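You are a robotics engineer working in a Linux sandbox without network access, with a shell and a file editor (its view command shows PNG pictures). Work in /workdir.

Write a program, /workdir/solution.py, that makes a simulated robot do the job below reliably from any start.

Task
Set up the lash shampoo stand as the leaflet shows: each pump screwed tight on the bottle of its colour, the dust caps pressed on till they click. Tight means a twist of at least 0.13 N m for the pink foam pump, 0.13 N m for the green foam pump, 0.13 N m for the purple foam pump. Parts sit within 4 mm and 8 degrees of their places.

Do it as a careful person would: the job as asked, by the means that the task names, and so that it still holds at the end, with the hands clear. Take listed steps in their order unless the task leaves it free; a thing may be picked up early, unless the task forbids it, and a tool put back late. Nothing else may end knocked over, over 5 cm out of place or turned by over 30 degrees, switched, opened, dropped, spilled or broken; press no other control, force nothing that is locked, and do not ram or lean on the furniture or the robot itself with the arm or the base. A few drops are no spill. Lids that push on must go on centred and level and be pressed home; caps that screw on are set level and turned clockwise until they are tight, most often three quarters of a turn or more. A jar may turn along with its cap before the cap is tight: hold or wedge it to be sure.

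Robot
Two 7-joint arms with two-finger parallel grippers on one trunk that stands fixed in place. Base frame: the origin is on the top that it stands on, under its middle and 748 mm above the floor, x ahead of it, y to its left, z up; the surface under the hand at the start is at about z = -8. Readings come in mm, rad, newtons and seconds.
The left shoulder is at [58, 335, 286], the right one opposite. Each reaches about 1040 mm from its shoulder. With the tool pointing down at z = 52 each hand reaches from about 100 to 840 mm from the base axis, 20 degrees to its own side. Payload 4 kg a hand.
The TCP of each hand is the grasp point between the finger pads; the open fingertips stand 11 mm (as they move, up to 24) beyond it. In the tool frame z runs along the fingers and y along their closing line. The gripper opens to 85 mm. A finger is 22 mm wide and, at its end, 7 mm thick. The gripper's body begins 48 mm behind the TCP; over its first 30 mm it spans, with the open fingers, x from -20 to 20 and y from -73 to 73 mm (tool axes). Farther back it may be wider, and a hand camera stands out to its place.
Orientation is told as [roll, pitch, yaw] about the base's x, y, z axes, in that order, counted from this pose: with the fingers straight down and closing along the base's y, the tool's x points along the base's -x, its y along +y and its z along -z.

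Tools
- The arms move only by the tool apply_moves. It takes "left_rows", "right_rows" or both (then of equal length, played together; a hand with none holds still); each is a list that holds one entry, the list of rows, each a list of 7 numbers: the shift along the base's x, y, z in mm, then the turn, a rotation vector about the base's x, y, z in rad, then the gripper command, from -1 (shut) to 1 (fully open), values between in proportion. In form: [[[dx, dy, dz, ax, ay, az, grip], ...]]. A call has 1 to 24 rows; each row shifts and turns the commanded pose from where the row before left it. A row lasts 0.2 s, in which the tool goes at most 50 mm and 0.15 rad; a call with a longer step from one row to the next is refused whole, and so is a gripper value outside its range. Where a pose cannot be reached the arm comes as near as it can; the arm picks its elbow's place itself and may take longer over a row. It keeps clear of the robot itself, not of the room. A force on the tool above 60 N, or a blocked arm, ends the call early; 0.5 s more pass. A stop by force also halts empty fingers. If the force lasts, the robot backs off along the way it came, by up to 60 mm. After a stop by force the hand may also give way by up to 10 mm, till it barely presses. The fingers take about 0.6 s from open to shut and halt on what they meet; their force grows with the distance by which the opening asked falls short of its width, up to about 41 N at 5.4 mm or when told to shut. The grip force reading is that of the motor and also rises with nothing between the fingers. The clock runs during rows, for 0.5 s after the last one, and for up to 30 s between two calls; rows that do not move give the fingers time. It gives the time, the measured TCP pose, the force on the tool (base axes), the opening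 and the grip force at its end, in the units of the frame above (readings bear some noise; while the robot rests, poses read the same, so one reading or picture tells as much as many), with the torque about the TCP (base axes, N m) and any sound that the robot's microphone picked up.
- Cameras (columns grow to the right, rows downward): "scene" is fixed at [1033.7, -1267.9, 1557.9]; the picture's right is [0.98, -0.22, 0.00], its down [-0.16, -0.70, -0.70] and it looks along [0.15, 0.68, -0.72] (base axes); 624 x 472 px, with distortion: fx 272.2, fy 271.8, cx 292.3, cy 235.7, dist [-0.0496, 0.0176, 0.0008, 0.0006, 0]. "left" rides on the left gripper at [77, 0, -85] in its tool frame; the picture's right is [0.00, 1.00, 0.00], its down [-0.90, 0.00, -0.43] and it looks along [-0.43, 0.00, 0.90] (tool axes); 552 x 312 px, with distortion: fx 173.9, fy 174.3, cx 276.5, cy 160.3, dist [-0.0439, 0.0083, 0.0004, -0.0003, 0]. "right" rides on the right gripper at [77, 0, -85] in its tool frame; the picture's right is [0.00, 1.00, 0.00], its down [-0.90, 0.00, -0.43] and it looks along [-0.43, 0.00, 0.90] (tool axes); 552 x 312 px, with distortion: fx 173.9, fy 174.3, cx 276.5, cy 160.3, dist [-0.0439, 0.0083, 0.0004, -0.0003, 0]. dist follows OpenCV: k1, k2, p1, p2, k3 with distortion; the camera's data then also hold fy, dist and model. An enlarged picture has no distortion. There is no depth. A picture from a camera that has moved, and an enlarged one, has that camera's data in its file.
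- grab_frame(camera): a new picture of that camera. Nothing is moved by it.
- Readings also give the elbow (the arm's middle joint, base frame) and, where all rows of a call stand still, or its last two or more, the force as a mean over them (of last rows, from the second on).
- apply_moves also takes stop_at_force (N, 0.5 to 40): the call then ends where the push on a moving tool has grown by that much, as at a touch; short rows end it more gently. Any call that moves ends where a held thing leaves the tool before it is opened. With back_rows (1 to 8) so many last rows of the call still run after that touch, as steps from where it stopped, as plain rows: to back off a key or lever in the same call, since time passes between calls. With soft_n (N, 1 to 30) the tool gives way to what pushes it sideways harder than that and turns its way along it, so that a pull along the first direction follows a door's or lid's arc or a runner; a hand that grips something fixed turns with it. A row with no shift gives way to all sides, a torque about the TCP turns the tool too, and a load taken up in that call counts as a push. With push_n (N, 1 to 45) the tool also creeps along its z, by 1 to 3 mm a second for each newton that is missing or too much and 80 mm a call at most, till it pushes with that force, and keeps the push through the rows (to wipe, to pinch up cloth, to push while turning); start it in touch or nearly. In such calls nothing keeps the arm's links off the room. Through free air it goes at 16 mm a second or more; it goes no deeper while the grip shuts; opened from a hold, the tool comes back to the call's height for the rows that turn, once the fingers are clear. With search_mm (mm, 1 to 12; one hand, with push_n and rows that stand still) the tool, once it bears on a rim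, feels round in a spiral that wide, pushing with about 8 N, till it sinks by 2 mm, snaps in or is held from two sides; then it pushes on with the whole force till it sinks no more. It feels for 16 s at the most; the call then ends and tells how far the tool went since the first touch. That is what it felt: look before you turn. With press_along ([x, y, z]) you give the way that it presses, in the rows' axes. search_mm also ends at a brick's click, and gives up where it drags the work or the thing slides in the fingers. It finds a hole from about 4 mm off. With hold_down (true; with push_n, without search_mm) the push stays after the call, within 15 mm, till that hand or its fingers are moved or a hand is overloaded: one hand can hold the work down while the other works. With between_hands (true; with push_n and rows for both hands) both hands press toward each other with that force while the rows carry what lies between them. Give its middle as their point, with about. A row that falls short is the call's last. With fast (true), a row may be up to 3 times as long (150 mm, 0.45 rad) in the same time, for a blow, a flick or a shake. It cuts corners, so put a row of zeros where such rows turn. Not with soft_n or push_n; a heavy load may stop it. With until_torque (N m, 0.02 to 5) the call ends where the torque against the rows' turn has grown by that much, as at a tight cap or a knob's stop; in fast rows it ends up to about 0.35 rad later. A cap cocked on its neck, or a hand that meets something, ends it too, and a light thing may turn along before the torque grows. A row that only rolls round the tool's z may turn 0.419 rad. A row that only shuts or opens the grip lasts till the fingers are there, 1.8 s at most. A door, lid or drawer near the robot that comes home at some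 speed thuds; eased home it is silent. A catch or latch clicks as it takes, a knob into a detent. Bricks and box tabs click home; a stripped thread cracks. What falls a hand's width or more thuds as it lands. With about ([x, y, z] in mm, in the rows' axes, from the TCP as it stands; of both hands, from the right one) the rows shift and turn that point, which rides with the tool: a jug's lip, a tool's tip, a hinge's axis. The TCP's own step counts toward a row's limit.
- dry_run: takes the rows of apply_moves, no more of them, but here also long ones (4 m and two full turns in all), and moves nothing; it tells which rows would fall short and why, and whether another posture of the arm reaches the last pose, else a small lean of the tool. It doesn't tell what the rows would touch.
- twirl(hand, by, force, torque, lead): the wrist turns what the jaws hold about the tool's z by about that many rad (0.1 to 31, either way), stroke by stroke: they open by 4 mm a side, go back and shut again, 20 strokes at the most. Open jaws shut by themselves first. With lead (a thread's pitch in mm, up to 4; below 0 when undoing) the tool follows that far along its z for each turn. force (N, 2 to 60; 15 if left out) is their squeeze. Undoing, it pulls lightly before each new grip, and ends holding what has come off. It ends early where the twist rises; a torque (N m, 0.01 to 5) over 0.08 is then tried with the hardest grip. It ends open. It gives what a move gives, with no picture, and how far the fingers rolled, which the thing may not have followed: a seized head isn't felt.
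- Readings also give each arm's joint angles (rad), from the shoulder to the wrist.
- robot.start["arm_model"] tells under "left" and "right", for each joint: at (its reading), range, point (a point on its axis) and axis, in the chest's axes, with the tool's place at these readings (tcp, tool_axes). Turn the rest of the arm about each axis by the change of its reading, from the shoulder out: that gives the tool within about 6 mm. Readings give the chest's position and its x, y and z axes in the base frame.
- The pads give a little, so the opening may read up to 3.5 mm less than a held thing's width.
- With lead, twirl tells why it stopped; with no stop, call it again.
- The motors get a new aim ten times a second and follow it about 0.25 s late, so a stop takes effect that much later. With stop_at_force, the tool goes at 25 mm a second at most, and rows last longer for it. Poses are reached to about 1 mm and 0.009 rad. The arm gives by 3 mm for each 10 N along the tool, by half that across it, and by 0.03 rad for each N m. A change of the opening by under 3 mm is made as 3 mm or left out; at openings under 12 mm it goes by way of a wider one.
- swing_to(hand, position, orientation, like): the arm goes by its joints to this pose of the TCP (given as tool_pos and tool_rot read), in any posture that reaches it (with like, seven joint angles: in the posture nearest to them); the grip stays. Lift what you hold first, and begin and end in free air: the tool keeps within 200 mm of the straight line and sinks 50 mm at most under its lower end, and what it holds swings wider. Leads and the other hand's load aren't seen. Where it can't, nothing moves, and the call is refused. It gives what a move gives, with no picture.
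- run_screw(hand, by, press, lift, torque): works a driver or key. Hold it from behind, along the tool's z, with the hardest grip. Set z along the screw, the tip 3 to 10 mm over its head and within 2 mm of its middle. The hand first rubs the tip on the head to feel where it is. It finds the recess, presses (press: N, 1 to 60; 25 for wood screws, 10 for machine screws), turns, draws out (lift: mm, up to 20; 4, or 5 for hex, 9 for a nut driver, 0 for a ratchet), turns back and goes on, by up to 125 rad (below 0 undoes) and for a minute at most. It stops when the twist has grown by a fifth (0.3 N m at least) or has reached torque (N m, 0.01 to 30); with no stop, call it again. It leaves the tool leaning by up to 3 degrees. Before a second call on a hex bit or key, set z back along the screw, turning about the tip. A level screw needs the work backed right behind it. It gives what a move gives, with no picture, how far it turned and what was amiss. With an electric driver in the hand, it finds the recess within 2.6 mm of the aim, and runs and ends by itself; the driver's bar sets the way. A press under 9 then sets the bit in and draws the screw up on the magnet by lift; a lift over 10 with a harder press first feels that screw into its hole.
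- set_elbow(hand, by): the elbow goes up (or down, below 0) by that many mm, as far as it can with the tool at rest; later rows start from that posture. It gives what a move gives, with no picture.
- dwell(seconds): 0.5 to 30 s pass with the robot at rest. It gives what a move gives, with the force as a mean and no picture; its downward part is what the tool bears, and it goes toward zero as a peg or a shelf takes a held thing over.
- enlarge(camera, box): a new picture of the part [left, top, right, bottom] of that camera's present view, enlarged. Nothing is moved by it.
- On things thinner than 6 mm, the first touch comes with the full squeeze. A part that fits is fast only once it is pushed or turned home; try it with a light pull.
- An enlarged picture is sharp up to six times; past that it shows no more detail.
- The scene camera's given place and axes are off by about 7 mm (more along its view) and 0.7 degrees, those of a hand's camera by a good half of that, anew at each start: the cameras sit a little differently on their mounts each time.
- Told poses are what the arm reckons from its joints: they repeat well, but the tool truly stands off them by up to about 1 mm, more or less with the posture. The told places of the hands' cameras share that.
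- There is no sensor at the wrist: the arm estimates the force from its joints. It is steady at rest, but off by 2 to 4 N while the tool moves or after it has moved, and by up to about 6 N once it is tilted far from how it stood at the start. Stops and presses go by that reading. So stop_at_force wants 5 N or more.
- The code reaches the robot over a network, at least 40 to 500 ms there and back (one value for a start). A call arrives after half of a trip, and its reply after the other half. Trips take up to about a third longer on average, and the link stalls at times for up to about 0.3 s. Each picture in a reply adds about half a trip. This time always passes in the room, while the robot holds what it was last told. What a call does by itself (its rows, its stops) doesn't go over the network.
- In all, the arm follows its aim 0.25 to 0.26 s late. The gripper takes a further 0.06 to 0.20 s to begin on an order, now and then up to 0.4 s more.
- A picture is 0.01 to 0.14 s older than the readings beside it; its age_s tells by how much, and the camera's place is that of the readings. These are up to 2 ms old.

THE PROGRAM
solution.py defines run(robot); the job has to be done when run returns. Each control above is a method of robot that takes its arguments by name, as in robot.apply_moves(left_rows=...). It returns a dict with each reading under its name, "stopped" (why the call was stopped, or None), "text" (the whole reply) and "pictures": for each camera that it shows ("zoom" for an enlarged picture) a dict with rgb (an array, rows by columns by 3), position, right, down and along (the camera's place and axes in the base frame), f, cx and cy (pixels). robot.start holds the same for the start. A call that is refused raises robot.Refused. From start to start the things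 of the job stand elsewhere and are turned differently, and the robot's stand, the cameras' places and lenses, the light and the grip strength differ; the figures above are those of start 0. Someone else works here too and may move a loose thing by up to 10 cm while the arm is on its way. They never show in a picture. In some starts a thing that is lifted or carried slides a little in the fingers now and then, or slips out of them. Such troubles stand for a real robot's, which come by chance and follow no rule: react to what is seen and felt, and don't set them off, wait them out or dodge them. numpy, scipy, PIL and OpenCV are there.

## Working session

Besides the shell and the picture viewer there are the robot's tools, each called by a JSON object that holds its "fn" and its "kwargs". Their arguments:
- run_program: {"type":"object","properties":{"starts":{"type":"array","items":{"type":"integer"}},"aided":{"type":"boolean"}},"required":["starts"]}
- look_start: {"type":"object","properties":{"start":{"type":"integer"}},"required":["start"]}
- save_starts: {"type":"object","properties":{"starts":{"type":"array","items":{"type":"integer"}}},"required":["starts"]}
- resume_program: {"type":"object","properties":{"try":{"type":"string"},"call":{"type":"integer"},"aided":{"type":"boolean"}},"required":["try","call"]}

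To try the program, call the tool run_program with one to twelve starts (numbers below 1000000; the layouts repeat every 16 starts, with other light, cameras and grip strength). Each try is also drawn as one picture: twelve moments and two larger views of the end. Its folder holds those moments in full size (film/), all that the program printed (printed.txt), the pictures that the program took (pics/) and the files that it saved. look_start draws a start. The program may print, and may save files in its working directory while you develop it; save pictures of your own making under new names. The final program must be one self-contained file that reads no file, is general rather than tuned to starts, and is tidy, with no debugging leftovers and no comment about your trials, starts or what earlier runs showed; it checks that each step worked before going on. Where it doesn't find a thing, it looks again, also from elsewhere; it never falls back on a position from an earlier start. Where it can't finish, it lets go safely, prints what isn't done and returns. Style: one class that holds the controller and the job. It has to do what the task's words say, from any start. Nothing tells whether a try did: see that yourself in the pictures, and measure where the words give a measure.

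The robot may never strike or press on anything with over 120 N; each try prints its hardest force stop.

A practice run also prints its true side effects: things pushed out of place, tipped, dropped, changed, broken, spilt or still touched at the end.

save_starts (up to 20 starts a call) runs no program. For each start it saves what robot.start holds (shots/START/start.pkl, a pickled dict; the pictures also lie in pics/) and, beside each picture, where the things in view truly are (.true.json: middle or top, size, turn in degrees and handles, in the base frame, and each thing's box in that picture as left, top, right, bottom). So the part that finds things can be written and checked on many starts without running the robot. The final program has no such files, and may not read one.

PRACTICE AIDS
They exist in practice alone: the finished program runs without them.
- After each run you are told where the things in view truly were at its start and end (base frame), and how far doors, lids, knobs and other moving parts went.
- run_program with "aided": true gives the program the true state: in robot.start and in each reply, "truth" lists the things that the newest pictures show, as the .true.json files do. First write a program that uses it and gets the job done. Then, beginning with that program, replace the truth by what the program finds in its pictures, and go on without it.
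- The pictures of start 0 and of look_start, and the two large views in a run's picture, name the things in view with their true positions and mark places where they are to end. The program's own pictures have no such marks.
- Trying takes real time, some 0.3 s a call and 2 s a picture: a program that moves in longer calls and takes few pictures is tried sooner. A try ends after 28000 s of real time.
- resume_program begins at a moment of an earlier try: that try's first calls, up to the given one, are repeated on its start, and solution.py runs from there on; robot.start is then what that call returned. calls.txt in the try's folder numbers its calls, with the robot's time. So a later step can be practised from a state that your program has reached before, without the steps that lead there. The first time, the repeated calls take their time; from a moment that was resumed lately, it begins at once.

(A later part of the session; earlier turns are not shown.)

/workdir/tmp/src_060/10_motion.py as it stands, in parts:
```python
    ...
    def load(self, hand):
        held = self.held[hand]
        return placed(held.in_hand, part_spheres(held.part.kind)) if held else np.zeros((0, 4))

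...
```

{"fn": "run_program", "kwargs": {"starts": [194,195,196,197,198,199,200,201,202,203]}}

```text
start 194: the program ran to its end; ended at 1594 s after 1053 calls; force stops 0; side effects: none; picture: runs/060_start194/film.png
truly, at the start (base frame, mm): foamer stand middle [495.0, -71.0, 10.0], turned -39.0 degrees; pink foamer bottle middle [345.0, -245.0, 47.0], turned -162.0 degrees; green foamer bottle middle [206.0, -334.0, 47.0], turned 145.0 degrees; purple foamer bottle middle [428.0, -294.0, 47.0], turned 52.0 degrees; cleansing brush middle [226.0, -291.0, 49.0], turned 45.0 degrees; cleansing brush middle [283.0, -234.0, 49.0], turned 45.0 degrees; pink foam pump middle [702.0, 328.0, 19.0], turned 115.0 degrees; clear dust cap middle [702.0, -31.0, 17.0], turned -81.0 degrees; green foam pump middle [605.0, 181.0, 18.0], turned -29.0 degrees; clear dust cap middle [754.0, 49.0, 17.0], turned 45.0 degrees; purple foam pump middle [619.0, 32.0, 18.0], turned 36.0 degrees; clear dust cap middle [833.0, 55.0, 17.0], turned 142.0 degrees; lash shampoo stand leaflet middle [298.0, 104.0, 126.0], turned 45.0 degrees; bottle tray middle [297.0, -305.0, 9.0], turned 45.0 degrees; pump tray middle [712.0, 92.0, 35.0], turned 45.0 degrees
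truly, at the end (base frame, mm): foamer stand middle [495.0, -72.0, 10.0], turned -39.0 degrees; pink foamer bottle middle [451.0, -18.0, 49.0], turned -137.0 degrees; green foamer bottle middle [503.0, -64.0, 49.0], turned 76.0 degrees; purple foamer bottle middle [555.0, -107.0, 49.0], turned 83.0 degrees; cleansing brush middle [503.0, -115.0, 51.0], turned -130.0 degrees; cleansing brush middle [451.0, -72.0, 51.0], turned -150.0 degrees; pink foam pump middle [451.0, -18.0, 71.0], turned -129.0 degrees; clear dust cap middle [451.0, -18.0, 117.0], turned -31.0 degrees; green foam pump middle [503.0, -64.0, 71.0], turned 39.0 degrees; clear dust cap middle [503.0, -64.0, 117.0], turned -10.0 degrees; purple foam pump middle [555.0, -107.0, 71.0], turned 86.0 degrees; clear dust cap middle [555.0, -107.0, 117.0], turned 68.0 degrees; pink staff t-shirt middle [422.0, 557.0, 42.0], its own corners (two of the hem, then the upper outer ends) [[492.0, 495.0, 2.0], [401.0, 552.0, 0.0], [571.0, 588.0, 10.0], [426.0, 466.0, 0.0]], the middle of its top edge [369.0, 659.0, 3.0], 12% lying open; linen tub middle [433.0, 579.0, 36.0], turned 43.0 degrees; bottle tray middle [296.0, -304.0, 9.0], turned 45.0 degrees
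truly, parts that move: blonde brow powder case lid turns from 0 (shut) to 105 (open) degrees: -0 at the start, -0 to -0 on the way, -0 at the end; rose blush compact lid turns from 0 (shut) to 105 (open) degrees: 17.2 at the start, 17.2 to 17.2 on the way, 17.2 at the end; nude eye palette lid turns from 0 (shut) to 105 (open) degrees: 99.3 at the start, 99.3 to 99.3 on the way, 99.3 at the end
The stand is set up.

start 195: the program ran to its end; ended at 1646 s after 1116 calls; force stops 0; side effects: none; picture: runs/060_start195/film.png
truly, at the start (base frame, mm): foamer stand middle [446.0, 0.0, 7.0], turned -107.0 degrees; pink foamer bottle middle [197.0, -209.0, 45.0], turned 83.0 degrees; green foamer bottle middle [367.0, -289.0, 45.0], turned 144.0 degrees; purple foamer bottle middle [330.0, -402.0, 45.0], turned -145.0 degrees; cleansing brush middle [236.0, -250.0, 46.0], turned 45.0 degrees; cleansing brush middle [292.0, -193.0, 46.0], turned 45.0 degrees; pink foam pump middle [736.0, 315.0, 10.0], turned 79.0 degrees; clear dust cap middle [683.0, 63.0, 14.0], turned -33.0 degrees; green foam pump middle [642.0, 166.0, 16.0], turned -111.0 degrees; clear dust cap middle [743.0, 162.0, 14.0], turned -13.0 degrees; purple foam pump middle [510.0, 211.0, 16.0], turned 7.0 degrees; clear dust cap middle [756.0, 220.0, 14.0], turned 52.0 degrees; lash shampoo stand leaflet middle [281.0, 132.0, 124.0], turned 52.0 degrees; bottle tray middle [306.0, -264.0, 6.0], turned 45.0 degrees; pump tray middle [664.0, 200.0, 32.0], turned 52.0 degrees; pink staff t-shirt middle [337.0, 592.0, 40.0], its own corners (two of the hem, then the upper outer ends) [[415.0, 539.0, 0.0], [316.0, 584.0, -2.0], [480.0, 641.0, 8.0], [353.0, 502.0, -3.0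]], the middle of its top edge [271.0, 687.0, 1.0], 12% lying open
truly, at the end (base frame, mm): foamer stand middle [447.0, 1.0, 7.0], turned -107.0 degrees; pink foamer bottle middle [479.0, 61.0, 47.0], turned 132.0 degrees; green foamer bottle middle [459.0, -2.0, 47.0], turned 143.0 degrees; purple foamer bottle middle [439.0, -69.0, 47.0], turned -171.0 degrees; cleansing brush middle [410.0, -24.0, 48.0], turned -179.0 degrees; cleansing brush middle [430.0, 41.0, 48.0], turned 90.0 degrees; pink foam pump middle [479.0, 61.0, 69.0], turned -98.0 degrees; clear dust cap middle [459.0, -2.0, 114.0], turned -32.0 degrees; green foam pump middle [459.0, -2.0, 69.0], turned -145.0 degrees; clear dust cap middle [439.0, -69.0, 114.0], turned -73.0 degrees; purple foam pump middle [439.0, -69.0, 69.0], turned 28.0 degrees; clear dust cap middle [479.0, 61.0, 114.0], turned -18.0 degrees; pink staff t-shirt middle [337.0, 592.0, 40.0], its own corners (two of the hem, then the upper outer ends) [[415.0, 539.0, 0.0], [316.0, 584.0, -2.0], [480.0, 641.0, 8.0], [353.0, 502.0, -3.0]], the middle of its top edge [271.0, 687.0, 1.0], 12% lying open; linen tub middle [344.0, 615.0, 34.0], turned 51.0 degrees; bottle tray middle [306.0, -264.0, 6.0], turned 45.0 degrees
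truly, parts that move: blonde brow powder case lid turns from 0 (shut) to 105 (open) degrees: -0 at the start, -0 to -0 on the way, -0 at the end; rose blush compact lid turns from 0 (shut) to 105 (open) degrees: -0 at the start, -0 to -0 on the way, -0 at the end; nude eye palette lid turns from 0 (shut) to 105 (open) degrees: 100.9 at the start, 100.9 to 100.9 on the way, 100.9 at the end
The stand is set up.

start 196: the program ran to its end; ended at 1736 s after 1123 calls; force stops 0; side effects: none; picture: runs/060_start196/film.png
truly, at the start (base frame, mm): foamer stand middle [514.0, 90.0, 14.0], turned -112.0 degrees; pink foamer bottle middle [531.0, -129.0, 51.0], turned 40.0 degrees; green foamer bottle middle [473.0, -237.0, 51.0], turned 85.0 degrees; purple foamer bottle middle [530.0, -298.0, 51.0], turned -151.0 degrees; cleansing brush middle [433.0, -226.0, 53.0], turned 82.0 degrees; cleansing brush middle [445.0, -147.0, 53.0], turned 82.0 degrees; pink foam pump middle [537.0, 359.0, 22.0], turned -73.0 degrees; clear dust cap middle [649.0, 330.0, 21.0], turned 59.0 degrees; green foam pump middle [555.0, 440.0, 22.0], turned 120.0 degrees; clear dust cap middle [661.0, 403.0, 21.0], turned -93.0 degrees; purple foam pump middle [443.0, 323.0, 30.0], turned 75.0 degrees; clear dust cap middle [664.0, 475.0, 21.0], turned -88.0 degrees; lash shampoo stand leaflet middle [252.0, 198.0, 130.0], turned 84.0 degrees; pump tray middle [557.0, 420.0, 39.0], turned 84.0 degrees; bottle tray middle [499.0, -195.0, 13.0], turned 82.0 degrees
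truly, at the end (base frame, mm): foamer stand middle [515.0, 90.0, 14.0], turned -112.0 degrees; pink foamer bottle middle [552.0, 149.0, 53.0], turned 8.0 degrees; green foamer bottle middle [526.0, 84.0, 53.0], turned 142.0 degrees; purple foamer bottle middle [501.0, 22.0, 53.0], turned -151.0 degrees; cleansing brush middle [502.0, 132.0, 55.0], turned -123.0 degrees; cleansing brush middle [477.0, 70.0, 55.0], turned -83.0 degrees; pink foam pump middle [552.0, 149.0, 75.0], turned -74.0 degrees; clear dust cap middle [526.0, 84.0, 121.0], turned 13.0 degrees; green foam pump middle [526.0, 84.0, 75.0], turned 51.0 degrees; clear dust cap middle [501.0, 22.0, 121.0], turned -167.0 degrees; purple foam pump middle [501.0, 22.0, 75.0], turned 72.0 degrees; clear dust cap middle [552.0, 149.0, 121.0], turned -129.0 degrees; pink staff t-shirt middle [47.0, 564.0, 46.0], its own corners (two of the hem, then the upper outer ends) [[141.0, 563.0, 6.0], [35.0, 546.0, 4.0], [140.0, 684.0, 14.0], [110.0, 498.0, 4.0]], the middle of its top edge [-60.0, 607.0, 7.0], 12% lying open; pump tray middle [557.0, 420.0, 39.0], turned 84.0 degrees; blonde brow powder case lid middle [412.0, 872.0, 130.0], turned to -0.0 degrees (shut 0.0, open 105.0); blonde brow powder case middle [411.0, 872.0, 123.0], turned 84.0 degrees
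truly, parts that move: blonde brow powder case lid turns from 0 (shut) to 105 (open) degrees: -0 at the start, -0 to -0 on the way, -0 at the end; rose blush compact lid turns from 0 (shut) to 105 (open) degrees: -0 at the start, -0 to -0 on the way, -0 at the end; nude eye palette lid turns from 0 (shut) to 105 (open) degrees: 95.3 at the start, 95.3 to 95.3 on the way, 95.3 at the end
Setback: the pink pump slipped out of the fingers.
Setback: the left arm met something: stopped in row 2 (left hand): the arm was blocked (arm near the other arm); the commanded pose is now the measured one.
The stand is set up.

start 197: the program ran to its end; ended at 1848 s after 1273 calls; force stops 0; side effects: none; picture: runs/060_start197/film.png
truly, at the start (base frame, mm): foamer stand middle [592.0, 127.0, 14.0], turned -92.0 degrees; pink foamer bottle middle [561.0, -91.0, 51.0], turned 90.0 degrees; green foamer bottle middle [638.0, -258.0, 51.0], turned -104.0 degrees; purple foamer bottle middle [553.0, -270.0, 51.0], turned -80.0 degrees; cleansing brush middle [489.0, -204.0, 53.0], turned 83.0 degrees; cleansing brush middle [499.0, -124.0, 53.0], turned 83.0 degrees; pink foam pump middle [601.0, 374.0, 22.0], turned 85.0 degrees; clear dust cap middle [652.0, 335.0, 21.0], turned 75.0 degrees; green foam pump middle [621.0, 444.0, 22.0], turned 135.0 degrees; clear dust cap middle [707.0, 344.0, 21.0], turned -110.0 degrees; purple foam pump middle [487.0, 473.0, 22.0], turned 18.0 degrees; clear dust cap middle [742.0, 457.0, 21.0], turned 113.0 degrees; bottle tray middle [553.0, -171.0, 13.0], turned 83.0 degrees; lash shampoo stand leaflet middle [289.0, 92.0, 131.0], turned 88.0 degrees; pump tray middle [612.0, 420.0, 39.0], turned 75.0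 degrees
truly, at the end (base frame, mm): foamer stand middle [596.0, 127.0, 14.0], turned -91.0 degrees; pink foamer bottle middle [609.0, 194.0, 53.0], turned 134.0 degrees; green foamer bottle middle [609.0, 127.0, 53.0], turned 14.0 degrees; purple foamer bottle middle [607.0, 59.0, 53.0], turned -33.0 degrees; cleansing brush middle [567.0, 93.0, 55.0], turned 101.0 degrees; cleansing brush middle [568.0, 162.0, 55.0], turned -178.0 degrees; pink foam pump middle [609.0, 194.0, 75.0], turned -18.0 degrees; clear dust cap middle [609.0, 127.0, 121.0], turned 38.0 degrees; green foam pump middle [609.0, 127.0, 75.0], turned 20.0 degrees; clear dust cap middle [609.0, 195.0, 121.0], turned -147.0 degrees; purple foam pump middle [607.0, 59.0, 75.0], turned 30.0 degrees; clear dust cap middle [607.0, 59.0, 121.0], turned 57.0 degrees; pink staff t-shirt middle [88.0, 550.0, 47.0], its own corners (two of the hem, then the upper outer ends) [[182.0, 548.0, 6.0], [76.0, 532.0, 4.0], [181.0, 670.0, 15.0], [151.0, 483.0, 4.0]], the middle of its top edge [-19.0, 593.0, 8.0], 12% lying open; linen tub middle [82.0, 573.0, 40.0], turned 84.0 degrees; blonde brow powder case lid middle [454.0, 857.0, 130.0], turned to -0.0 degrees (shut 0.0, open 105.0); blonde brow powder case middle [453.0, 857.0, 123.0], turned 84.0 degrees
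truly, parts that move: blonde brow powder case lid turns from 0 (shut) to 105 (open) degrees: -0 at the start, -0 to -0 on the way, -0 at the end; rose blush compact lid turns from 0 (shut) to 105 (open) degrees: -0 at the start, -0 to -0 on the way, -0 at the end; nude eye palette lid turns from 0 (shut) to 105 (open) degrees: 99.1 at the start, 99.1 to 99.1 on the way, 99.1 at the end
The stand is set up.

start 198: the program ran to its end; ended at 8854 s after 4833 calls; force stops 1, the hardest at 71 N; side effects: foamer cap on the floor; foamer cap on the floor; foamer cap on the floor; picture: runs/060_start198/film.png
truly, at the start (base frame, mm): foamer stand middle [440.0, -3.0, 7.0], turned -43.0 degrees; pink foamer bottle middle [306.0, -283.0, 45.0], turned 37.0 degrees; green foamer bottle middle [424.0, -213.0, 45.0], turned 131.0 degrees; purple foamer bottle middle [175.0, -166.0, 45.0], turned -45.0 degrees; cleansing brush middle [239.0, -153.0, 46.0], turned 41.0 degrees; cleansing brush middle [299.0, -100.0, 46.0], turned 41.0 degrees; pink foam pump middle [501.0, 105.0, 10.0], turned -149.0 degrees; clear dust cap middle [668.0, 92.0, 14.0], turned 42.0 degrees; green foam pump middle [526.0, 208.0, 21.0], turned -114.0 degrees; clear dust cap middle [722.0, 167.0, 14.0], turned 8.0 degrees; purple foam pump middle [745.0, -12.0, 10.0], turned -21.0 degrees; clear dust cap middle [793.0, 141.0, 14.0], turned -92.0 degrees; lash shampoo stand leaflet middle [292.0, 183.0, 124.0], turned 42.0 degrees; bottle tray middle [309.0, -172.0, 6.0], turned 41.0 degrees; pump tray middle [681.0, 185.0, 32.0], turned 42.0 degrees; pink staff t-shirt middle [378.0, 621.0, 40.0], its own corners (two of the hem, then the upper outer ends)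 [[449.0, 558.0, 0.0], [357.0, 615.0, -2.0], [527.0, 652.0, 8.0], [383.0, 529.0, -3.0]], the middle of its top edge [325.0, 723.0, 1.0], 12% lying open
truly, at the end (base frame, mm): foamer stand middle [419.0, -35.0, 7.0], turned -45.0 degrees; pink foamer bottle middle [379.0, 20.0, 47.0], turned 1.0 degrees; green foamer bottle middle [427.0, -26.0, 47.0], turned 147.0 degrees; purple foamer bottle middle [476.0, -75.0, 47.0], turned 60.0 degrees; cleansing brush middle [236.0, -155.0, 46.0], turned 41.0 degrees; cleansing brush middle [296.0, -103.0, 46.0], turned 41.0 degrees; pink foam pump middle [379.0, 20.0, 69.0], turned -90.0 degrees; green foam pump middle [427.0, -26.0, 69.0], turned 168.0 degrees; clear dust cap middle [755.0, -857.0, -731.0], turned -18.0 degrees; purple foam pump middle [476.0, -75.0, 69.0], turned -9.0 degrees; clear dust cap middle [87.0, -1221.0, -731.0], turned 2.0 degrees; pink staff t-shirt middle [378.0, 621.0, 40.0], its own corners (two of the hem, then the upper outer ends) [[449.0, 558.0, 0.0], [357.0, 615.0, -2.0], [527.0, 652.0, 8.0], [383.0, 529.0, -3.0]], the middle of its top edge [325.0, 723.0, 1.0], 12% lying open; linen tub middle [389.0, 642.0, 34.0], turned 44.0 degrees; lash shampoo stand leaflet middle [292.0, 183.0, 124.0], turned 42.0 degrees
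truly, parts that move: blonde brow powder case lid turns from 0 (shut) to 105 (open) degrees: -0 at the start, -0 to -0 on the way, -0 at the end; rose blush compact lid turns from 0 (shut) to 105 (open) degrees: -0 at the start, -0 to -0 on the way, -0 at the end; nude eye palette lid turns from 0 (shut) to 105 (open) degrees: 101.2 at the start, 101.2 to 101.2 on the way, 101.2 at the end
Setback: the left arm was stopped on its way: stopped (left hand): the force on the tool passed its limit at 71 N (the readings are from after the stop); the commanded pose is now the measured one.
Setback: the green pump is no longer where it was.
Setback: the cap is nowhere to be seen.
Setback: the cap is nowhere to be seen.
Setback: the cap is nowhere to be seen.
Setback: found no way to grip the cap.
Setback: found no way to grip the cap.
Setback: found no way to grip the cap.
Setback: the cap is no longer where it was.
Setback: found no way to grip the cap.
Setback: the cap is nowhere to be seen.
Setback: the cap is nowhere to be seen.
Setback: the cap is no longer where it was.
Setback: the cap is nowhere to be seen.
Setback: the cap is nowhere to be seen.
Setback: found no way to grip the cap.
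Setback: the cap is nowhere to be seen.
Setback: the cap is nowhere to be seen.
Setback: the cap is no longer where it was.
Setback: found no way to grip the cap.
Setback: the fingers did not close on the cap.
Setback: the fingers did not close on the cap.
Setback: the cap is nowhere to be seen.
Setback: the cap is nowhere to be seen.
Setback: the cap is nowhere to be seen.
Not done: brush, brush, cap, cap, cap.

start 199: the program ran to its end; ended at 1574 s after 1042 calls; force stops 0; side effects: none; picture: runs/060_start199/film.png
truly, at the start (base frame, mm): foamer stand middle [606.0, 344.0, 12.0], turned -165.0 degrees; pink foamer bottle middle [627.0, 55.0, 50.0], turned 38.0 degrees; green foamer bottle middle [606.0, -57.0, 50.0], turned -9.0 degrees; purple foamer bottle middle [525.0, 112.0, 50.0], turned -58.0 degrees; cleansing brush middle [574.0, 5.0, 51.0], turned 87.0 degrees; cleansing brush middle [578.0, 85.0, 51.0], turned 87.0 degrees; pink foam pump middle [424.0, 680.0, 28.0], turned 30.0 degrees; clear dust cap middle [591.0, 564.0, 19.0], turned 57.0 degrees; green foam pump middle [535.0, 627.0, 21.0], turned 13.0 degrees; clear dust cap middle [647.0, 639.0, 19.0], turned 75.0 degrees; purple foam pump middle [546.0, 391.0, 14.0], turned 119.0 degrees; clear dust cap middle [585.0, 645.0, 19.0], turned 4.0 degrees; pump tray middle [561.0, 624.0, 37.0], turned 98.0 degrees
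truly, at the end (base frame, mm): foamer stand middle [608.0, 345.0, 12.0], turned -166.0 degrees; pink foamer bottle middle [678.0, 350.0, 52.0], turned 38.0 degrees; green foamer bottle middle [612.0, 333.0, 52.0], turned 57.0 degrees; purple foamer bottle middle [547.0, 316.0, 52.0], turned -60.0 degrees; cleansing brush middle [635.0, 380.0, 53.0], turned 12.0 degrees; cleansing brush middle [569.0, 364.0, 53.0], turned 117.0 degrees; pink foam pump middle [678.0, 350.0, 74.0], turned 8.0 degrees; clear dust cap middle [612.0, 333.0, 119.0], turned 47.0 degrees; green foam pump middle [612.0, 333.0, 74.0], turned -127.0 degrees; clear dust cap middle [547.0, 316.0, 119.0], turned 30.0 degrees; purple foam pump middle [547.0, 316.0, 74.0], turned -174.0 degrees; clear dust cap middle [678.0, 350.0, 119.0], turned -41.0 degrees; pump tray middle [561.0, 624.0, 37.0], turned 98.0 degrees; lash shampoo stand leaflet middle [292.0, 184.0, 129.0], turned 100.0 degrees
truly, parts that move: rose blush compact lid turns from 0 (shut) to 105 (open) degrees: -0 at the start, -0 to -0 on the way, -0 at the end; nude eye palette lid turns from 0 (shut) to 105 (open) degrees: 99.1 at the start, 99.1 to 99.1 on the way, 99.1 at the end
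The stand is set up.

start 200: the program ran to its end; ended at 1916 s after 1161 calls; force stops 0; side effects: none; picture: runs/060_start200/film.png
truly, at the start (base frame, mm): foamer stand middle [434.0, 20.0, 8.0], turned 105.0 degrees; pink foamer bottle middle [305.0, -201.0, 45.0], turned 36.0 degrees; green foamer bottle middle [142.0, -154.0, 45.0], turned 24.0 degrees; purple foamer bottle middle [289.0, -328.0, 45.0], turned 51.0 degrees; cleansing brush middle [173.0, -201.0, 47.0], turned 51.0 degrees; pink foam pump middle [603.0, 310.0, 23.0], turned -62.0 degrees; clear dust cap middle [624.0, 125.0, 15.0], turned 61.0 degrees; green foam pump middle [657.0, 251.0, 16.0], turned -3.0 degrees; clear dust cap middle [622.0, 24.0, 9.0], turned 139.0 degrees; purple foam pump middle [783.0, 145.0, 23.0], turned 173.0 degrees; clear dust cap middle [736.0, 171.0, 15.0], turned -17.0 degrees; lash shampoo stand leaflet middle [261.0, 206.0, 124.0], turned 44.0 degrees; pump tray middle [663.0, 226.0, 33.0], turned 50.0 degrees; bottle tray middle [245.0, -207.0, 7.0], turned 51.0 degrees
truly, at the end (base frame, mm): foamer stand middle [435.0, 20.0, 8.0], turned 105.0 degrees; pink foamer bottle middle [442.0, -49.0, 47.0], turned 71.0 degrees; green foamer bottle middle [423.0, 16.0, 47.0], turned 19.0 degrees; purple foamer bottle middle [406.0, 82.0, 47.0], turned 107.0 degrees; cleansing brush middle [453.0, 61.0, 49.0], turned 52.0 degrees; cleansing brush middle [471.0, -6.0, 49.0], turned 96.0 degrees; pink foam pump middle [442.0, -49.0, 69.0], turned 81.0 degrees; clear dust cap middle [423.0, 16.0, 114.0], turned 52.0 degrees; green foam pump middle [423.0, 16.0, 69.0], turned -29.0 degrees; clear dust cap middle [442.0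, -49.0, 114.0], turned 136.0 degrees; purple foam pump middle [406.0, 82.0, 69.0], turned -41.0 degrees; clear dust cap middle [406.0, 82.0, 114.0], turned -18.0 degrees; pink staff t-shirt middle [324.0, 651.0, 40.0], its own corners (two of the hem, then the upper outer ends) [[398.0, 592.0, 0.0], [303.0, 645.0, -2.0], [472.0, 689.0, 8.0], [333.0, 560.0, -2.0]], the middle of its top edge [267.0, 751.0, 1.0], 12% lying open; linen tub middle [334.0, 673.0, 34.0], turned 46.0 degrees; lash shampoo stand leaflet middle [261.0, 206.0, 124.0], turned 44.0 degrees
truly, parts that move: blonde brow powder case lid turns from 0 (shut) to 105 (open) degrees: -0 at the start, -0 to -0 on the way, -0 at the end; rose blush compact lid turns from 0 (shut) to 105 (open) degrees: 13.5 at the start, 13.5 to 13.5 on the way, 13.5 at the end; nude eye palette lid turns from 0 (shut) to 105 (open) degrees: 95.5 at the start, 95.5 to 95.5 on the way, 95.5 at the end
Setback: the cap slipped out of the fingers.
The stand is set up.

start 201: the program ran to its end; ended at 1600 s after 1050 calls; force stops 0; side effects: none; picture: runs/060_start201/film.png
truly, at the start (base frame, mm): foamer stand middle [492.0, 14.0, 10.0], turned 141.0 degrees; pink foamer bottle middle [318.0, -132.0, 47.0], turned 17.0 degrees; green foamer bottle middle [212.0, -183.0, 47.0], turned -58.0 degrees; purple foamer bottle middle [435.0, -265.0, 47.0], turned 25.0 degrees; cleansing brush middle [238.0, -242.0, 49.0], turned 56.0 degrees; cleansing brush middle [284.0, -176.0, 49.0], turned 56.0 degrees; pink foam pump middle [723.0, 326.0, 18.0], turned 163.0 degrees; clear dust cap middle [709.0, 104.0, 17.0], turned 52.0 degrees; green foam pump middle [649.0, 217.0, 18.0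], turned 134.0 degrees; clear dust cap middle [765.0, 184.0, 17.0], turned -136.0 degrees; purple foam pump middle [530.0, 233.0, 18.0], turned 17.0 degrees; clear dust cap middle [765.0, 255.0, 17.0], turned 55.0 degrees; lash shampoo stand leaflet middle [244.0, 154.0, 126.0], turned 54.0 degrees; bottle tray middle [310.0, -243.0, 9.0], turned 56.0 degrees; pump tray middle [678.0, 253.0, 35.0], turned 52.0 degrees
truly, at the end (base frame, mm): foamer stand middle [493.0, 15.0, 10.0], turned 141.0 degrees; pink foamer bottle middle [539.0, -39.0, 49.0], turned 10.0 degrees; green foamer bottle middle [486.0, 4.0, 49.0], turned -38.0 degrees; purple foamer bottle middle [433.0, 48.0, 49.0], turned -7.0 degrees; cleansing brush middle [485.0, 58.0, 51.0], turned 81.0 degrees; cleansing brush middle [538.0, 16.0, 51.0], turned 80.0 degrees; pink foam pump middle [539.0, -39.0, 71.0], turned 165.0 degrees; clear dust cap middle [433.0, 48.0, 116.0], turned -3.0 degrees; green foam pump middle [486.0, 4.0, 71.0], turned -168.0 degrees; clear dust cap middle [539.0, -39.0, 116.0], turned 179.0 degrees; purple foam pump middle [433.0, 48.0, 71.0], turned 110.0 degrees; clear dust cap middle [486.0, 4.0, 116.0], turned -10.0 degrees; pink staff t-shirt middle [317.0, 636.0, 42.0], its own corners (two of the hem, then the upper outer ends) [[395.0, 584.0, 2.0], [297.0, 628.0, 0.0], [460.0, 687.0, 10.0], [334.0, 546.0, 0.0]], the middle of its top edge [250.0, 730.0, 3.0], 12% lying open; linen tub middle [324.0, 659.0, 36.0], turned 52.0 degrees
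truly, parts that move: blonde brow powder case lid turns from 0 (shut) to 105 (open) degrees: -0 at the start, -0 to -0 on the way, -0 at the end; rose blush compact lid turns from 0 (shut) to 105 (open) degrees: -0 at the start, -0 to -0 on the way, -0 at the end; nude eye palette lid turns from 0 (shut) to 105 (open) degrees: 105 at the start, 105 to 105 on the way, 105 at the end
Setback: the fingers did not close on the pink pump.
Setback: the fingers did not close on the pink pump.
The stand is set up.

start 202: the program ran to its end; ended at 1938 s after 1113 calls; force stops 0; side effects: none; picture: runs/060_start202/film.png
truly, at the start (base frame, mm): foamer stand middle [502.0, -58.0, 15.0], turned 26.0 degrees; pink foamer bottle middle [322.0, -404.0, 52.0], turned -12.0 degrees; green foamer bottle middle [342.0, -182.0, 52.0], turned 20.0 degrees; purple foamer bottle middle [419.0, -324.0, 52.0], turned 59.0 degrees; cleansing brush middle [255.0, -287.0, 54.0], turned 46.0 degrees; cleansing brush middle [310.0, -229.0, 54.0], turned 46.0 degrees; pink foam pump middle [712.0, 344.0, 23.0], turned -33.0 degrees; clear dust cap middle [807.0, 126.0, 22.0], turned -67.0 degrees; green foam pump middle [687.0, 135.0, 23.0], turned 102.0 degrees; clear dust cap middle [713.0, -31.0, 16.0], turned -124.0 degrees; purple foam pump middle [777.0, 228.0, 21.0], turned 162.0 degrees; clear dust cap middle [774.0, 57.0, 22.0], turned 6.0 degrees; lash shampoo stand leaflet middle [291.0, 135.0, 131.0], turned 45.0 degrees; bottle tray middle [326.0, -299.0, 14.0], turned 46.0 degrees; pump tray middle [714.0, 165.0, 40.0], turned 48.0 degrees; pink staff t-shirt middle [397.0, 582.0, 47.0], its own corners (two of the hem, then the upper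 outer ends) [[472.0, 524.0, 7.0], [377.0, 575.0, 5.0], [544.0, 622.0, 15.0], [408.0, 491.0, 5.0]], the middle of its top edge [338.0, 680.0, 8.0], 12% lying open
truly, at the end (base frame, mm): foamer stand middle [499.0, -58.0, 15.0], turned 25.0 degrees; pink foamer bottle middle [431.0, -76.0, 54.0], turned -14.0 degrees; green foamer bottle middle [495.0, -48.0, 54.0], turned -125.0 degrees; purple foamer bottle middle [556.0, -19.0, 54.0], turned 68.0 degrees; cleansing brush middle [480.0, -98.0, 56.0], turned 12.0 degrees; cleansing brush middle [541.0, -68.0, 56.0], turned -52.0 degrees; pink foam pump middle [431.0, -76.0, 76.0], turned -151.0 degrees; clear dust cap middle [495.0, -48.0, 122.0], turned -119.0 degrees; green foam pump middle [495.0, -48.0, 76.0], turned 18.0 degrees; clear dust cap middle [431.0, -76.0, 122.0], turned -65.0 degrees; purple foam pump middle [556.0, -19.0, 76.0], turned -135.0 degrees; clear dust cap middle [556.0, -19.0, 122.0], turned -34.0 degrees; pink staff t-shirt middle [397.0, 582.0, 47.0], its own corners (two of the hem, then the upper outer ends) [[472.0, 524.0, 7.0], [377.0, 575.0, 5.0], [544.0, 622.0, 15.0], [408.0, 491.0, 5.0]], the middle of its top edge [338.0, 680.0, 8.0], 12% lying open; linen tub middle [407.0, 604.0, 41.0], turned 47.0 degrees; bottle tray middle [326.0, -299.0, 14.0], turned 46.0 degrees
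truly, parts that move: blonde brow powder case lid turns from 0 (shut) to 105 (open) degrees: -0 at the start, -0 to -0 on the way, -0 at the end; rose blush compact lid turns from 0 (shut) to 105 (open) degrees: 6.6 at the start, 6.6 to 6.6 on the way, 6.6 at the end; nude eye palette lid turns from 0 (shut) to 105 (open) degrees: 100.2 at the start, 100.2 to 100.2 on the way, 100.2 at the end
Setback: the green bottle slipped out of the fingers.
Setback: the green pump is no longer where it was.
The stand is set up.

start 203: the program ran to its end; ended at 1971 s after 1105 calls; force stops 0; side effects: none; picture: runs/060_start203/film.png
truly, at the start (base frame, mm): foamer stand middle [490.0, -33.0, 9.0], turned -139.0 degrees; pink foamer bottle middle [309.0, -136.0, 46.0], turned 89.0 degrees; green foamer bottle middle [499.0, -262.0, 46.0], turned -132.0 degrees; purple foamer bottle middle [313.0, -342.0, 46.0], turned -25.0 degrees; cleansing brush middle [282.0, -263.0, 48.0], turned 55.0 degrees; cleansing brush middle [328.0, -198.0, 48.0], turned 55.0 degrees; pink foam pump middle [693.0, 374.0, 17.0], turned -42.0 degrees; clear dust cap middle [696.0, 89.0, 16.0], turned -65.0 degrees; green foam pump middle [609.0, 108.0, 11.0], turned -86.0 degrees; clear dust cap middle [780.0, 146.0, 16.0], turned -85.0 degrees; purple foam pump middle [686.0, 193.0, 17.0], turned 114.0 degrees; clear dust cap middle [760.0, 239.0, 16.0], turned 65.0 degrees; lash shampoo stand leaflet middle [300.0, 149.0, 125.0], turned 57.0 degrees; bottle tray middle [354.0, -265.0, 8.0], turned 55.0 degrees; pump tray middle [700.0, 204.0, 34.0], turned 51.0 degrees
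truly, at the end (base frame, mm): foamer stand middle [490.0, -34.0, 9.0], turned -140.0 degrees; pink foamer bottle middle [550.0, 1.0, 48.0], turned 70.0 degrees; green foamer bottle middle [499.0, -43.0, 48.0], turned -83.0 degrees; purple foamer bottle middle [447.0, -87.0, 48.0], turned 21.0 degrees; cleansing brush middle [497.0, 10.0, 50.0], turned -166.0 degrees; cleansing brush middle [445.0, -34.0, 50.0], turned 154.0 degrees; pink foam pump middle [550.0, 1.0, 70.0], turned -151.0 degrees; clear dust cap middle [499.0, -43.0, 116.0], turned -65.0 degrees; green foam pump middle [499.0, -43.0, 70.0], turned 101.0 degrees; clear dust cap middle [447.0, -87.0, 116.0], turned -159.0 degrees; purple foam pump middle [447.0, -87.0, 70.0], turned 17.0 degrees; clear dust cap middle [550.0, 1.0, 116.0], turned 15.0 degrees; pink staff t-shirt middle [351.0, 603.0, 41.0], its own corners (two of the hem, then the upper outer ends) [[430.0, 551.0, 1.0], [331.0, 595.0, -1.0], [495.0, 653.0, 10.0], [368.0, 513.0, -1.0]], the middle of its top edge [286.0, 698.0, 3.0], 12% lying open; linen tub middle [359.0, 626.0, 35.0], turned 51.0 degrees; bottle tray middle [354.0, -265.0, 8.0], turned 55.0 degrees
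truly, parts that move: rose blush compact lid turns from 0 (shut) to 105 (open) degrees: -0 at the start, -0 to -0 on the way, -0 at the end; blonde brow powder case lid turns from 0 (shut) to 105 (open) degrees: 13.6 at the start, 13.6 to 13.6 on the way, 13.6 at the end; nude eye palette lid turns from 0 (shut) to 105 (open) degrees: 93.7 at the start, 93.7 to 93.7 on the way, 93.7 at the end
The stand is set up.
```

View /workdir/runs/060_start198/film.png

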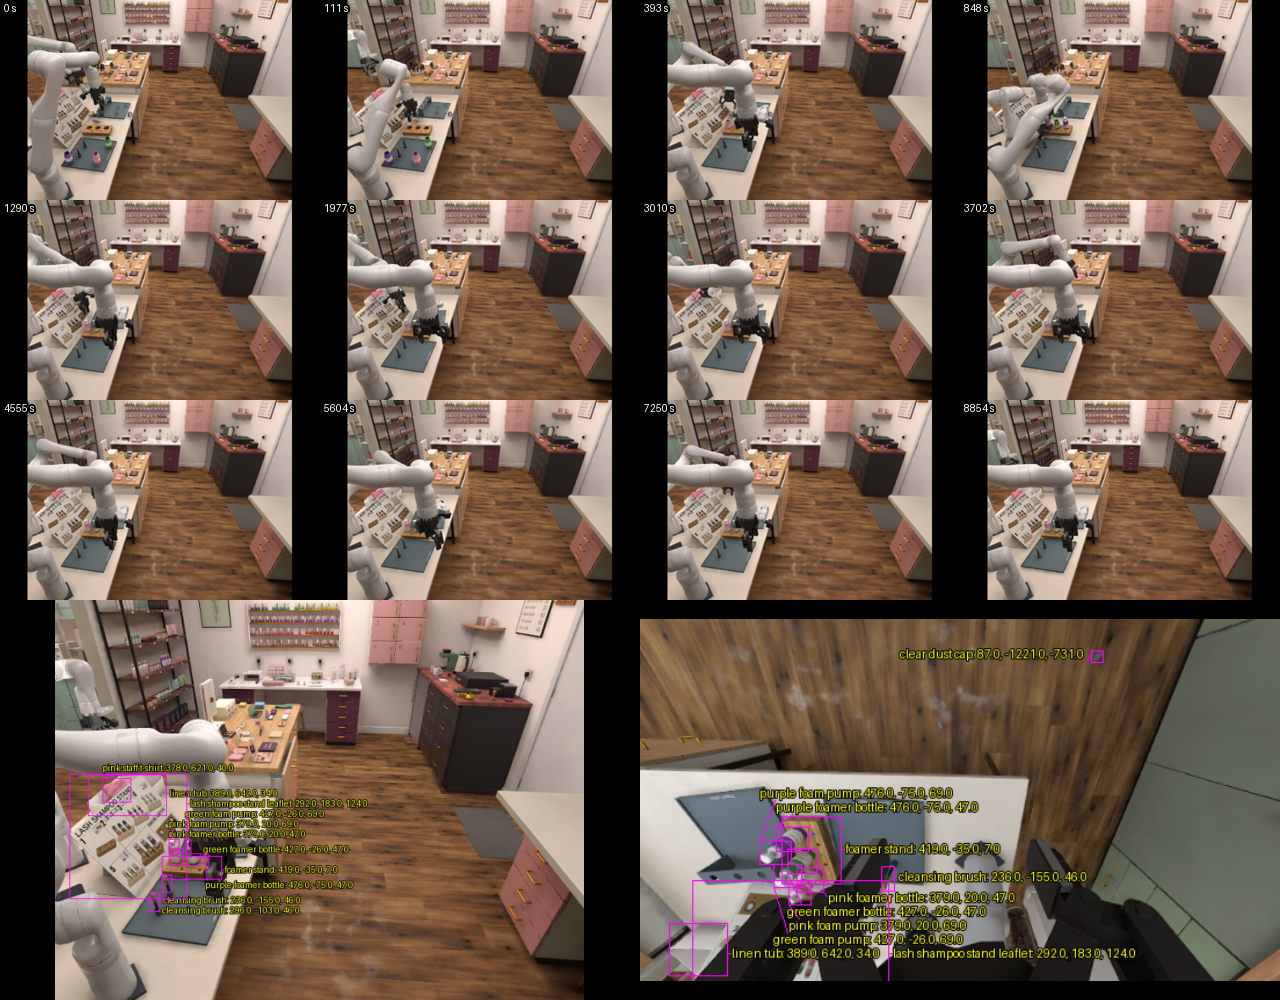

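```bash
cd /workdir; ls runs/060_start198 runs/060_start198/film; ls runs/060_start198/pics | wc -l; ls runs/060_start198/pics/*.png | sed 's/.*\///' | sort -n | head -150 | tr '\n' ' '; cat runs/060_start198/pics/$(ls runs/060_start198/pics | grep json | sort -n | sed -n 40p); grep -v -E "apply_moves$|swing_to$|enlarge$|dry_run$|grab_frame$" runs/060_start198/calls.txt | head; sed -n 140,330p src/10_motion.py
```

```text
runs/060_start198:
calls.txt
film
film.png
pics
printed.txt
solution.py

runs/060_start198/film:
00_0s.png
01_111s.png
02_393s.png
03_848s.png
04_1290s.png
05_1977s.png
06_3010s.png
07_3702s.png
08_4555s.png
09_5604s.png
10_7250s.png
11_8854s.png
4128
000_left.png 000_right.png 000_scene.png 009_zoom.png 010_zoom.png 012_zoom.png 013_zoom.png 016_zoom.png 017_zoom.png 019_zoom.png 020_zoom.png 022_zoom.png 023_zoom.png 026_zoom.png 027_zoom.png 029_zoom.png 030_zoom.png 032_zoom.png 033_zoom.png 036_zoom.png 037_zoom.png 039_zoom.png 040_zoom.png 042_zoom.png 043_zoom.png 046_zoom.png 047_zoom.png 049_zoom.png 050_zoom.png 052_zoom.png 053_zoom.png 056_zoom.png 057_zoom.png 059_zoom.png 060_zoom.png 067_zoom.png 068_zoom.png 070_zoom.png 071_zoom.png 073_zoom.png 074_zoom.png 077_zoom.png 078_zoom.png 080_zoom.png 081_zoom.png 083_zoom.png 084_zoom.png 087_zoom.png 088_zoom.png 090_zoom.png 091_zoom.png 094_zoom.png 095_zoom.png 097_zoom.png 098_zoom.png 100_zoom.png 101_zoom.png 103_zoom.png 104_zoom.png 107_zoom.png 108_zoom.png 110_zoom.png 111_zoom.png 113_zoom.png 114_zoom.png 117_zoom.png 118_zoom.png 121_zoom.png 124_zoom.png 128_zoom.png 132_zoom.png 136_zoom.png 143_zoom.png 147_zoom.png 151_zoom.png 155_zoom.png 158_zoom.png 167_zoom.png 169_zoom.png 174_zoom.png 182_zoom.png 189_zoom.png 190_zoom.png 202_zoom.png 204_zoom.png 206_zoom.png 209_zoom.png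 219_zoom.png 227_zoom.png 236_zoom.png 237_zoom.png 249_zoom.png 251_zoom.png 257_zoom.png 259_zoom.png 269_zoom.png 275_zoom.png 283_zoom.png 284_zoom.png 295_zoom.png 298_zoom.png 300_zoom.png 302_zoom.png 306_zoom.png 315_zoom.png 330_zoom.png 331_zoom.png 334_zoom.png 336_zoom.png 339_zoom.png 343_zoom.png 344_zoom.png 357_zoom.png 359_zoom.png 368_zoom.png 493_zoom.png 495_zoom.png 497_zoom.png 499_zoom.png 509_zoom.png 519_zoom.png 522_zoom.png 524_zoom.png 527_zoom.png 532_zoom.png 533_zoom.png 546_zoom.png 548_zoom.png 557_zoom.png 667_zoom.png 669_zoom.png 671_zoom.png 674_zoom.png 679_zoom.png 689_zoom.png 701_zoom.png 715_zoom.png 717_zoom.png 722_zoom.png 726_zoom.png 728_zoom.png 739_zoom.png 749_zoom.png 759_zoom.png 760_zoom.png 763_zoom.png 767_zoom.png 770_zoom.png 773_zoom.png 774_zoom.png {"position": [174.6, -272.7, 424.2], "right": [0.0009, 1.0, -0.0052], "down": [0.9034, 0.0014, 0.4289], "along": [0.4288, -0.005, -0.9034], "f": 163.9, "cx": 276.0, "cy": 160.5, "age_s": 0.041}    def gaps(self, points, skip=()):
        """Distance from points to the nearest thing in the room but for the parts, or named things, to skip."""
        flat = points.reshape(-1, 3)
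        if len(flat) == 0:
            return points[..., 0]
        gap = flat[:, 2] - (-np.inf if "floor" in skip else self.table)
        for x, y, top, radius in BODY:
            gap = np.minimum(gap, np.maximum(np.hypot(flat[:, 0] - x, flat[:, 1] - y) - radius, flat[:, 2] - top))
        if self.field is not None:
            cells = np.rint((flat - self.field.origin) / self.field.cell).astype(int)
            inside = np.all((cells >= 0) & (cells < self.field.distance.shape), axis=1)
            gap[inside] = np.minimum(gap[inside], self.field.distance[tuple(cells[inside].T)])
        low = np.flatnonzero(flat[:, 2] < self.table + 380)
        near, near_gap = flat[low], gap[low]
        for pose, half in self.boxes(skip):
            outside = np.abs((near - pose[:3, 3]) @ pose[:3, :3]) - half
            near_gap = np.minimum(near_gap, norm(np.maximum(outside, 0)) + np.minimum(outside.max(1), 0))
        for part in self.parts:
            if part.foot is None or any(part is other for other in skip):
                continue
            close = np.flatnonzero(norm(near - part.foot) < 210)
            station = (near[close] - part.foot) @ part.axis
            radial = norm(near[close] - part.foot - np.outer(station, part.axis))
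            for first, last, radius in SHAPES[part.kind]:
                a, b = np.maximum(first - station, station - last), radial - radius
                distance = np.hypot(np.maximum(a, 0), np.maximum(b, 0)) + np.minimum(np.maximum(a, b), 0)
                near_gap[close] = np.minimum(near_gap[close], distance)
        gap[low] = near_gap
        return gap.reshape(points.shape[:-1])

    def floor_under(self, points):
        """The points of the table, or of a tray on it, under these ones."""
        points = points * (1, 1, 0) + UP * self.table
        return points + np.multiply.outer(self.gaps(points + 3 * UP, self.parts) < 0, TRAY_FLOOR * UP)

    @staticmethod
    def cover(arm, opening, load=None):
        """Middles and radii of spheres round hand, forearm and load (spheres in the tool frame) in each posture.

        The farther a piece is from the fingertips, the more it is asked to keep away."""
        spheres = hand_spheres(opening)
        radii = spheres[:, 3] + np.clip(-spheres[:, 2] - 25, 0, 200) * 0.05
        if load is not None:
            spheres, radii = np.vstack([spheres, load]), np.r_[radii, load[:, 3]]
        share = np.array([0.15, 0.3, 0.5, 0.75, 1.0])[:, None]
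        forearm = arm.wrist[..., None, :] * (1 - share) + arm.elbow[..., None, :] * share
        return np.concatenate([transform(arm.tool, spheres[:, :3]), forearm], -2), np.r_[radii, 60, 60, 65, 65, 70]

    def room(self, arm, opening, skip=(), load=None):
        """The least gap between an arm and the things in the room, in each posture."""
        points, radii = self.cover(arm, opening, load)
        return (self.gaps(points, skip) - radii).min(-1)

    def load(self, hand):
        held = self.held[hand]
        return placed(held.in_hand, part_spheres(held.part.kind)) if held else np.zeros((0, 4))

    # ------------------------------------------------------------------ routes

    def within_reach(self, hand, pose):
        """The pose, shifted level toward or away from the shoulder as far as the arm needs."""
        line = self.posture(hand, pose).wrist - self.shoulder(hand)
        level = norm(line[:2])
        limits = np.sqrt(np.maximum(np.array([330.0, 705.0]) ** 2 - line[2] ** 2, 150.0 ** 2))
        return shifted(pose, np.r_[line[:2] / level, 0] * (np.clip(level, *limits) - level))

    def clearance(self, hand, arm):
        """Like room, for a hand with its present opening and load, and with the other arm where it now is."""
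        other, held = OTHER[hand], self.held[hand]
        in_the_way = self.cover(self.links(other, self.angles(other)), self.state[other + "_opening"], self.load(other))
        opening, load = self.state[hand + "_opening"], self.load(hand)
        sagged = self.gaps(transform(arm.tool, load[:, :3]) - UP * (SAG[held.part.kind] if held else 0)) - load[:, 3]
        return np.min([self.room(arm, opening, load=load), apart(self.cover(arm, opening, load), in_the_way),
                       sagged.min(-1, initial=np.inf)], 0)

    def stops_between(self, hand, first, last):
        """Joint angles, without the first, that cut a swing into short ones whose ends lie in a line."""
        stops = np.linspace(first, last, int(np.abs(last - first)[:6].max() / 1.0) + 2)
        tools = self.links(hand, stops).tool
        line = make_pose(np.linspace(tools[0, :3, 3], tools[-1, :3, 3], len(stops)), tools[:, :3, :3])
        return [self.solve(hand, self.within_reach(hand, pose), angles) for pose, angles in zip(line[1:-1], stops[1:-1])] + [last]

    def hazard(self, hand, poses):
        """How risky it is to carry the load at each pose: it may graze the table, fall far, or fall off the table."""
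        load = self.load(hand)
        height = (transform(poses, load[:, :3])[..., 2] - load[:, 3]).min(-1) - self.table
        return 0.9 + np.abs(height - CARRY_HEIGHT) / 70 + np.maximum(self.overhang(poses[..., :3, 3]) + 55 + height / 2, 0) / 30

    def low_ways(self, hand, joints, shortfall):
        """Corners, as joint angles, of the way that keeps a load lowest and over the table; ever more exactly."""
        ends = self.links(hand, joints).tool[:, :3, 3]
        count = int(max(norm(ends[1] - ends[0]) / 20, np.abs(joints[1] - joints[0]).max() / 0.14)) + 3
        postures, aside = np.linspace(*joints, count), unit(np.cross(UP, ends[1] - ends[0]) + 1e-6)
        nodes = np.array(list(itertools.product(range(count), range(-7, 8), range(-5, 9))))
        places = np.linspace(*ends, count)[nodes[:, 0]] + nodes[:, 1:] @ [22 * aside, 20 * UP]
        arm = self.posture(hand, make_pose(places, self.links(hand, postures).tool[nodes[:, 0], :3, :3]))
        weights = (self.hazard(hand, arm.tool) + np.maximum(shortfall(self.clearance(hand, arm), places) + 7, 0) ** 2 / 12
                   + 30 * np.maximum(self.strain(arm).min(0) - 0.85, 0))
        a, b = KDTree(nodes).query_pairs(1.8, output_type="ndarray").T
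        graph = coo_matrix(((norm(places[a] - places[b]) + 3) * (weights[a] + weights[b]), (a, b)), (len(nodes),) * 2)
        first, *_, last = np.flatnonzero(~nodes[:, 1:].any(1))
        onward, way = csgraph.dijkstra(graph, False, last, return_predecessors=True)[1], [first]
        while way[-1] != last:
            way.append(onward[way[-1]])
        for leeway in (16.0, 9.0, 3.0):
            yield [self.solve(hand, arm.tool[k], postures[nodes[k, 0]]) for k in np.take(way, bends(places[way], leeway))]

    def high_ways(self, hand, joints):
        """Corners, as joint angles, of ever higher ways."""
        ends = self.links(hand, joints).tool
        for lift, back in itertools.product((0, 30, 60, 120, 190, 270), (0, 70)):
            rises = ends[:, 2, 3].max() + lift - ends[:, 2, 3]
            corners = shifted(ends, np.outer(rises, UP) - back * ends[:, :3, 2] * (1, 1, 0))
            yield [self.solve(hand, self.within_reach(hand, corner), angles) for corner, rise, angles in zip(corners, rises, joints) if rise]

    def route(self, hand, goal, then):
        """The joint angles at the stops of a free way to a pose."""
        onward = self.posture(hand, np.array([goal, *then]))
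        costs = self.strain(onward).max(1) ** 2 + 0.05 * np.abs(onward.angles[:, 0] - self.angles(hand)).max(1)
        joints = np.array([self.angles(hand), self.solve(hand, goal, onward.angles[costs.argmin(), 0])])
        ends = self.links(hand, joints).tool[:, :3, 3]
        if norm(ends[1] - goal[:3, 3]) > 3:
            return None
        at_ends, best, best_cost = self.clearance(hand, self.links(hand, joints)) - 1.5, None, np.inf

        def shortfall(gaps, places):
            return np.minimum((at_ends + cdist(places, ends) / 5).min(1), MARGIN - 1.5) - gaps

        ways = itertools.chain([[]], self.low_ways(hand, joints, shortfall) if self.held[hand] else (), self.high_ways(hand, joints))
        for rank, corners in enumerate(ways):
            if rank / 3 >= best_cost:
                break
            stops = [joints[0]]
            for corner in (*corners, joints[1]):
                stops += self.stops_between(hand, stops[-1], corner) if norm(corner - stops[-1]) > 0 else []
            arm = self.links(hand, np.vstack([joints[0]] + [np.linspace(a, b, int(norm(b - a) / 0.03) + 3) for a, b in zip(stops, stops[1:])]))
            gaps, path = self.clearance(hand, arm), arm.tool[:, :3, 3]
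            cost = rank / 3 + max(shortfall(gaps, path).max(), 0)
            if self.held[hand]:
                cost += self.hazard(hand, arm.tool[1:]) @ norm(np.diff(path, axis=0)) / 100
            if gaps.min() >= min(4, *at_ends) and cost < best_cost:
                best, best_cost = stops[1:], cost
        return best

    def can_follow(self, hand, poses):
        """Whether the arm can go straight through these poses from where it is."""
        steps = pose_steps(np.array([self.pose(hand), *poses]))
        return "fall short" not in self.robot.dry_run(**self.rows(hand, steps))["text"]

    def go(self, hand, goal, then=()):
        """Swings an arm to a pose; tells whether it got there and can go on through the poses in 'then'."""
        stops = self.route(hand, goal, then)
        for angles in stops or ():
            pose = self.links(hand, angles).tool
            try:
                reply = self.call("swing_to", hand=hand, position=pose[:3, 3].tolist(), like=angles.tolist(),
                                  orientation=Rotation.from_matrix(pose[:3, :3] @ TOOL_DOWN).as_euler("xyz").tolist())
            except self.robot.Refused:
                return False
            self.check_grip(hand)
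            if reply["stopped"]:
                raise Trouble(f"the {hand} arm was stopped on its way: {reply['stopped']}")
        return stops is not None and (len(then) == 0 or self.can_follow(hand, then))

    def park(self, hand):
        """Takes a hand out to its side, clear of the other one."""
        side = SIDES[hand]
        if hand not in self.parked:
            poses = make_pose([330, side * 520, SAFE_HEIGHT + 20], yaw_matrix(np.radians(np.arange(0, 360, 45))) @ TOOL_DOWN)
            rolls = self.posture(hand, poses).angles[0, :, 6]
            if not any(self.go(hand, pose) for pose in poses[np.argsort(np.abs(rolls - self.angles(hand)[6] / 2))[:3]]):
                raise Trouble(f"the {hand} arm found no way out to its side")
            self.parked.add(hand)

    def travel(self, hand, goal, then=(), opening=None):
        """Like go, with the other hand out of the way; at the end, empty jaws are set to an opening."""
        self.park(OTHER[hand])
        self.parked.discard(hand)
        if not self.go(hand, goal, then):
            self.dead_ends[hand].append(goal)
            return False
        if opening not in (None, self.opening[hand]) and not self.held[hand]:
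            self.set_jaws(hand, opening)
        return True

    def effort(self, hand, poses):
        """The largest turn of a joint on the way to each pose."""
        arm = self.posture(hand, poses)
        return np.choose(self.strain(arm).argmin(0), np.abs(arm.angles - self.angles(hand)).max(-1))
```

```bash
cd /workdir; cat > tmp/mont.py <<'E'
import sys, json
from PIL import Image, ImageDraw
r='runs/'+sys.argv[1]; ns=sys.argv[2:]
W,H=400,228
m=Image.new('RGB',(W*4,H*-(-len(ns)//4)))
for i,n in enumerate(ns):
    im=Image.open(f'{r}/pics/{int(n):03d}_zoom.png').convert('RGB'); im.thumbnail((W,H))
    j=json.load(open(f'{r}/pics/{int(n):03d}_zoom.json'))
    ImageDraw.Draw(im).text((4,4),f"{n} {[round(v) for v in j['position']]}",fill='red'); m.paste(im,(i%4*W,i//4*H))
m.save('tmp/m.png')
E
python3 tmp/mont.py 060_start198 493 497 499 509 519 522 667 669 671 674 679 689 701 715 717 722 726 728 739 749
```

```text
(no output)
```

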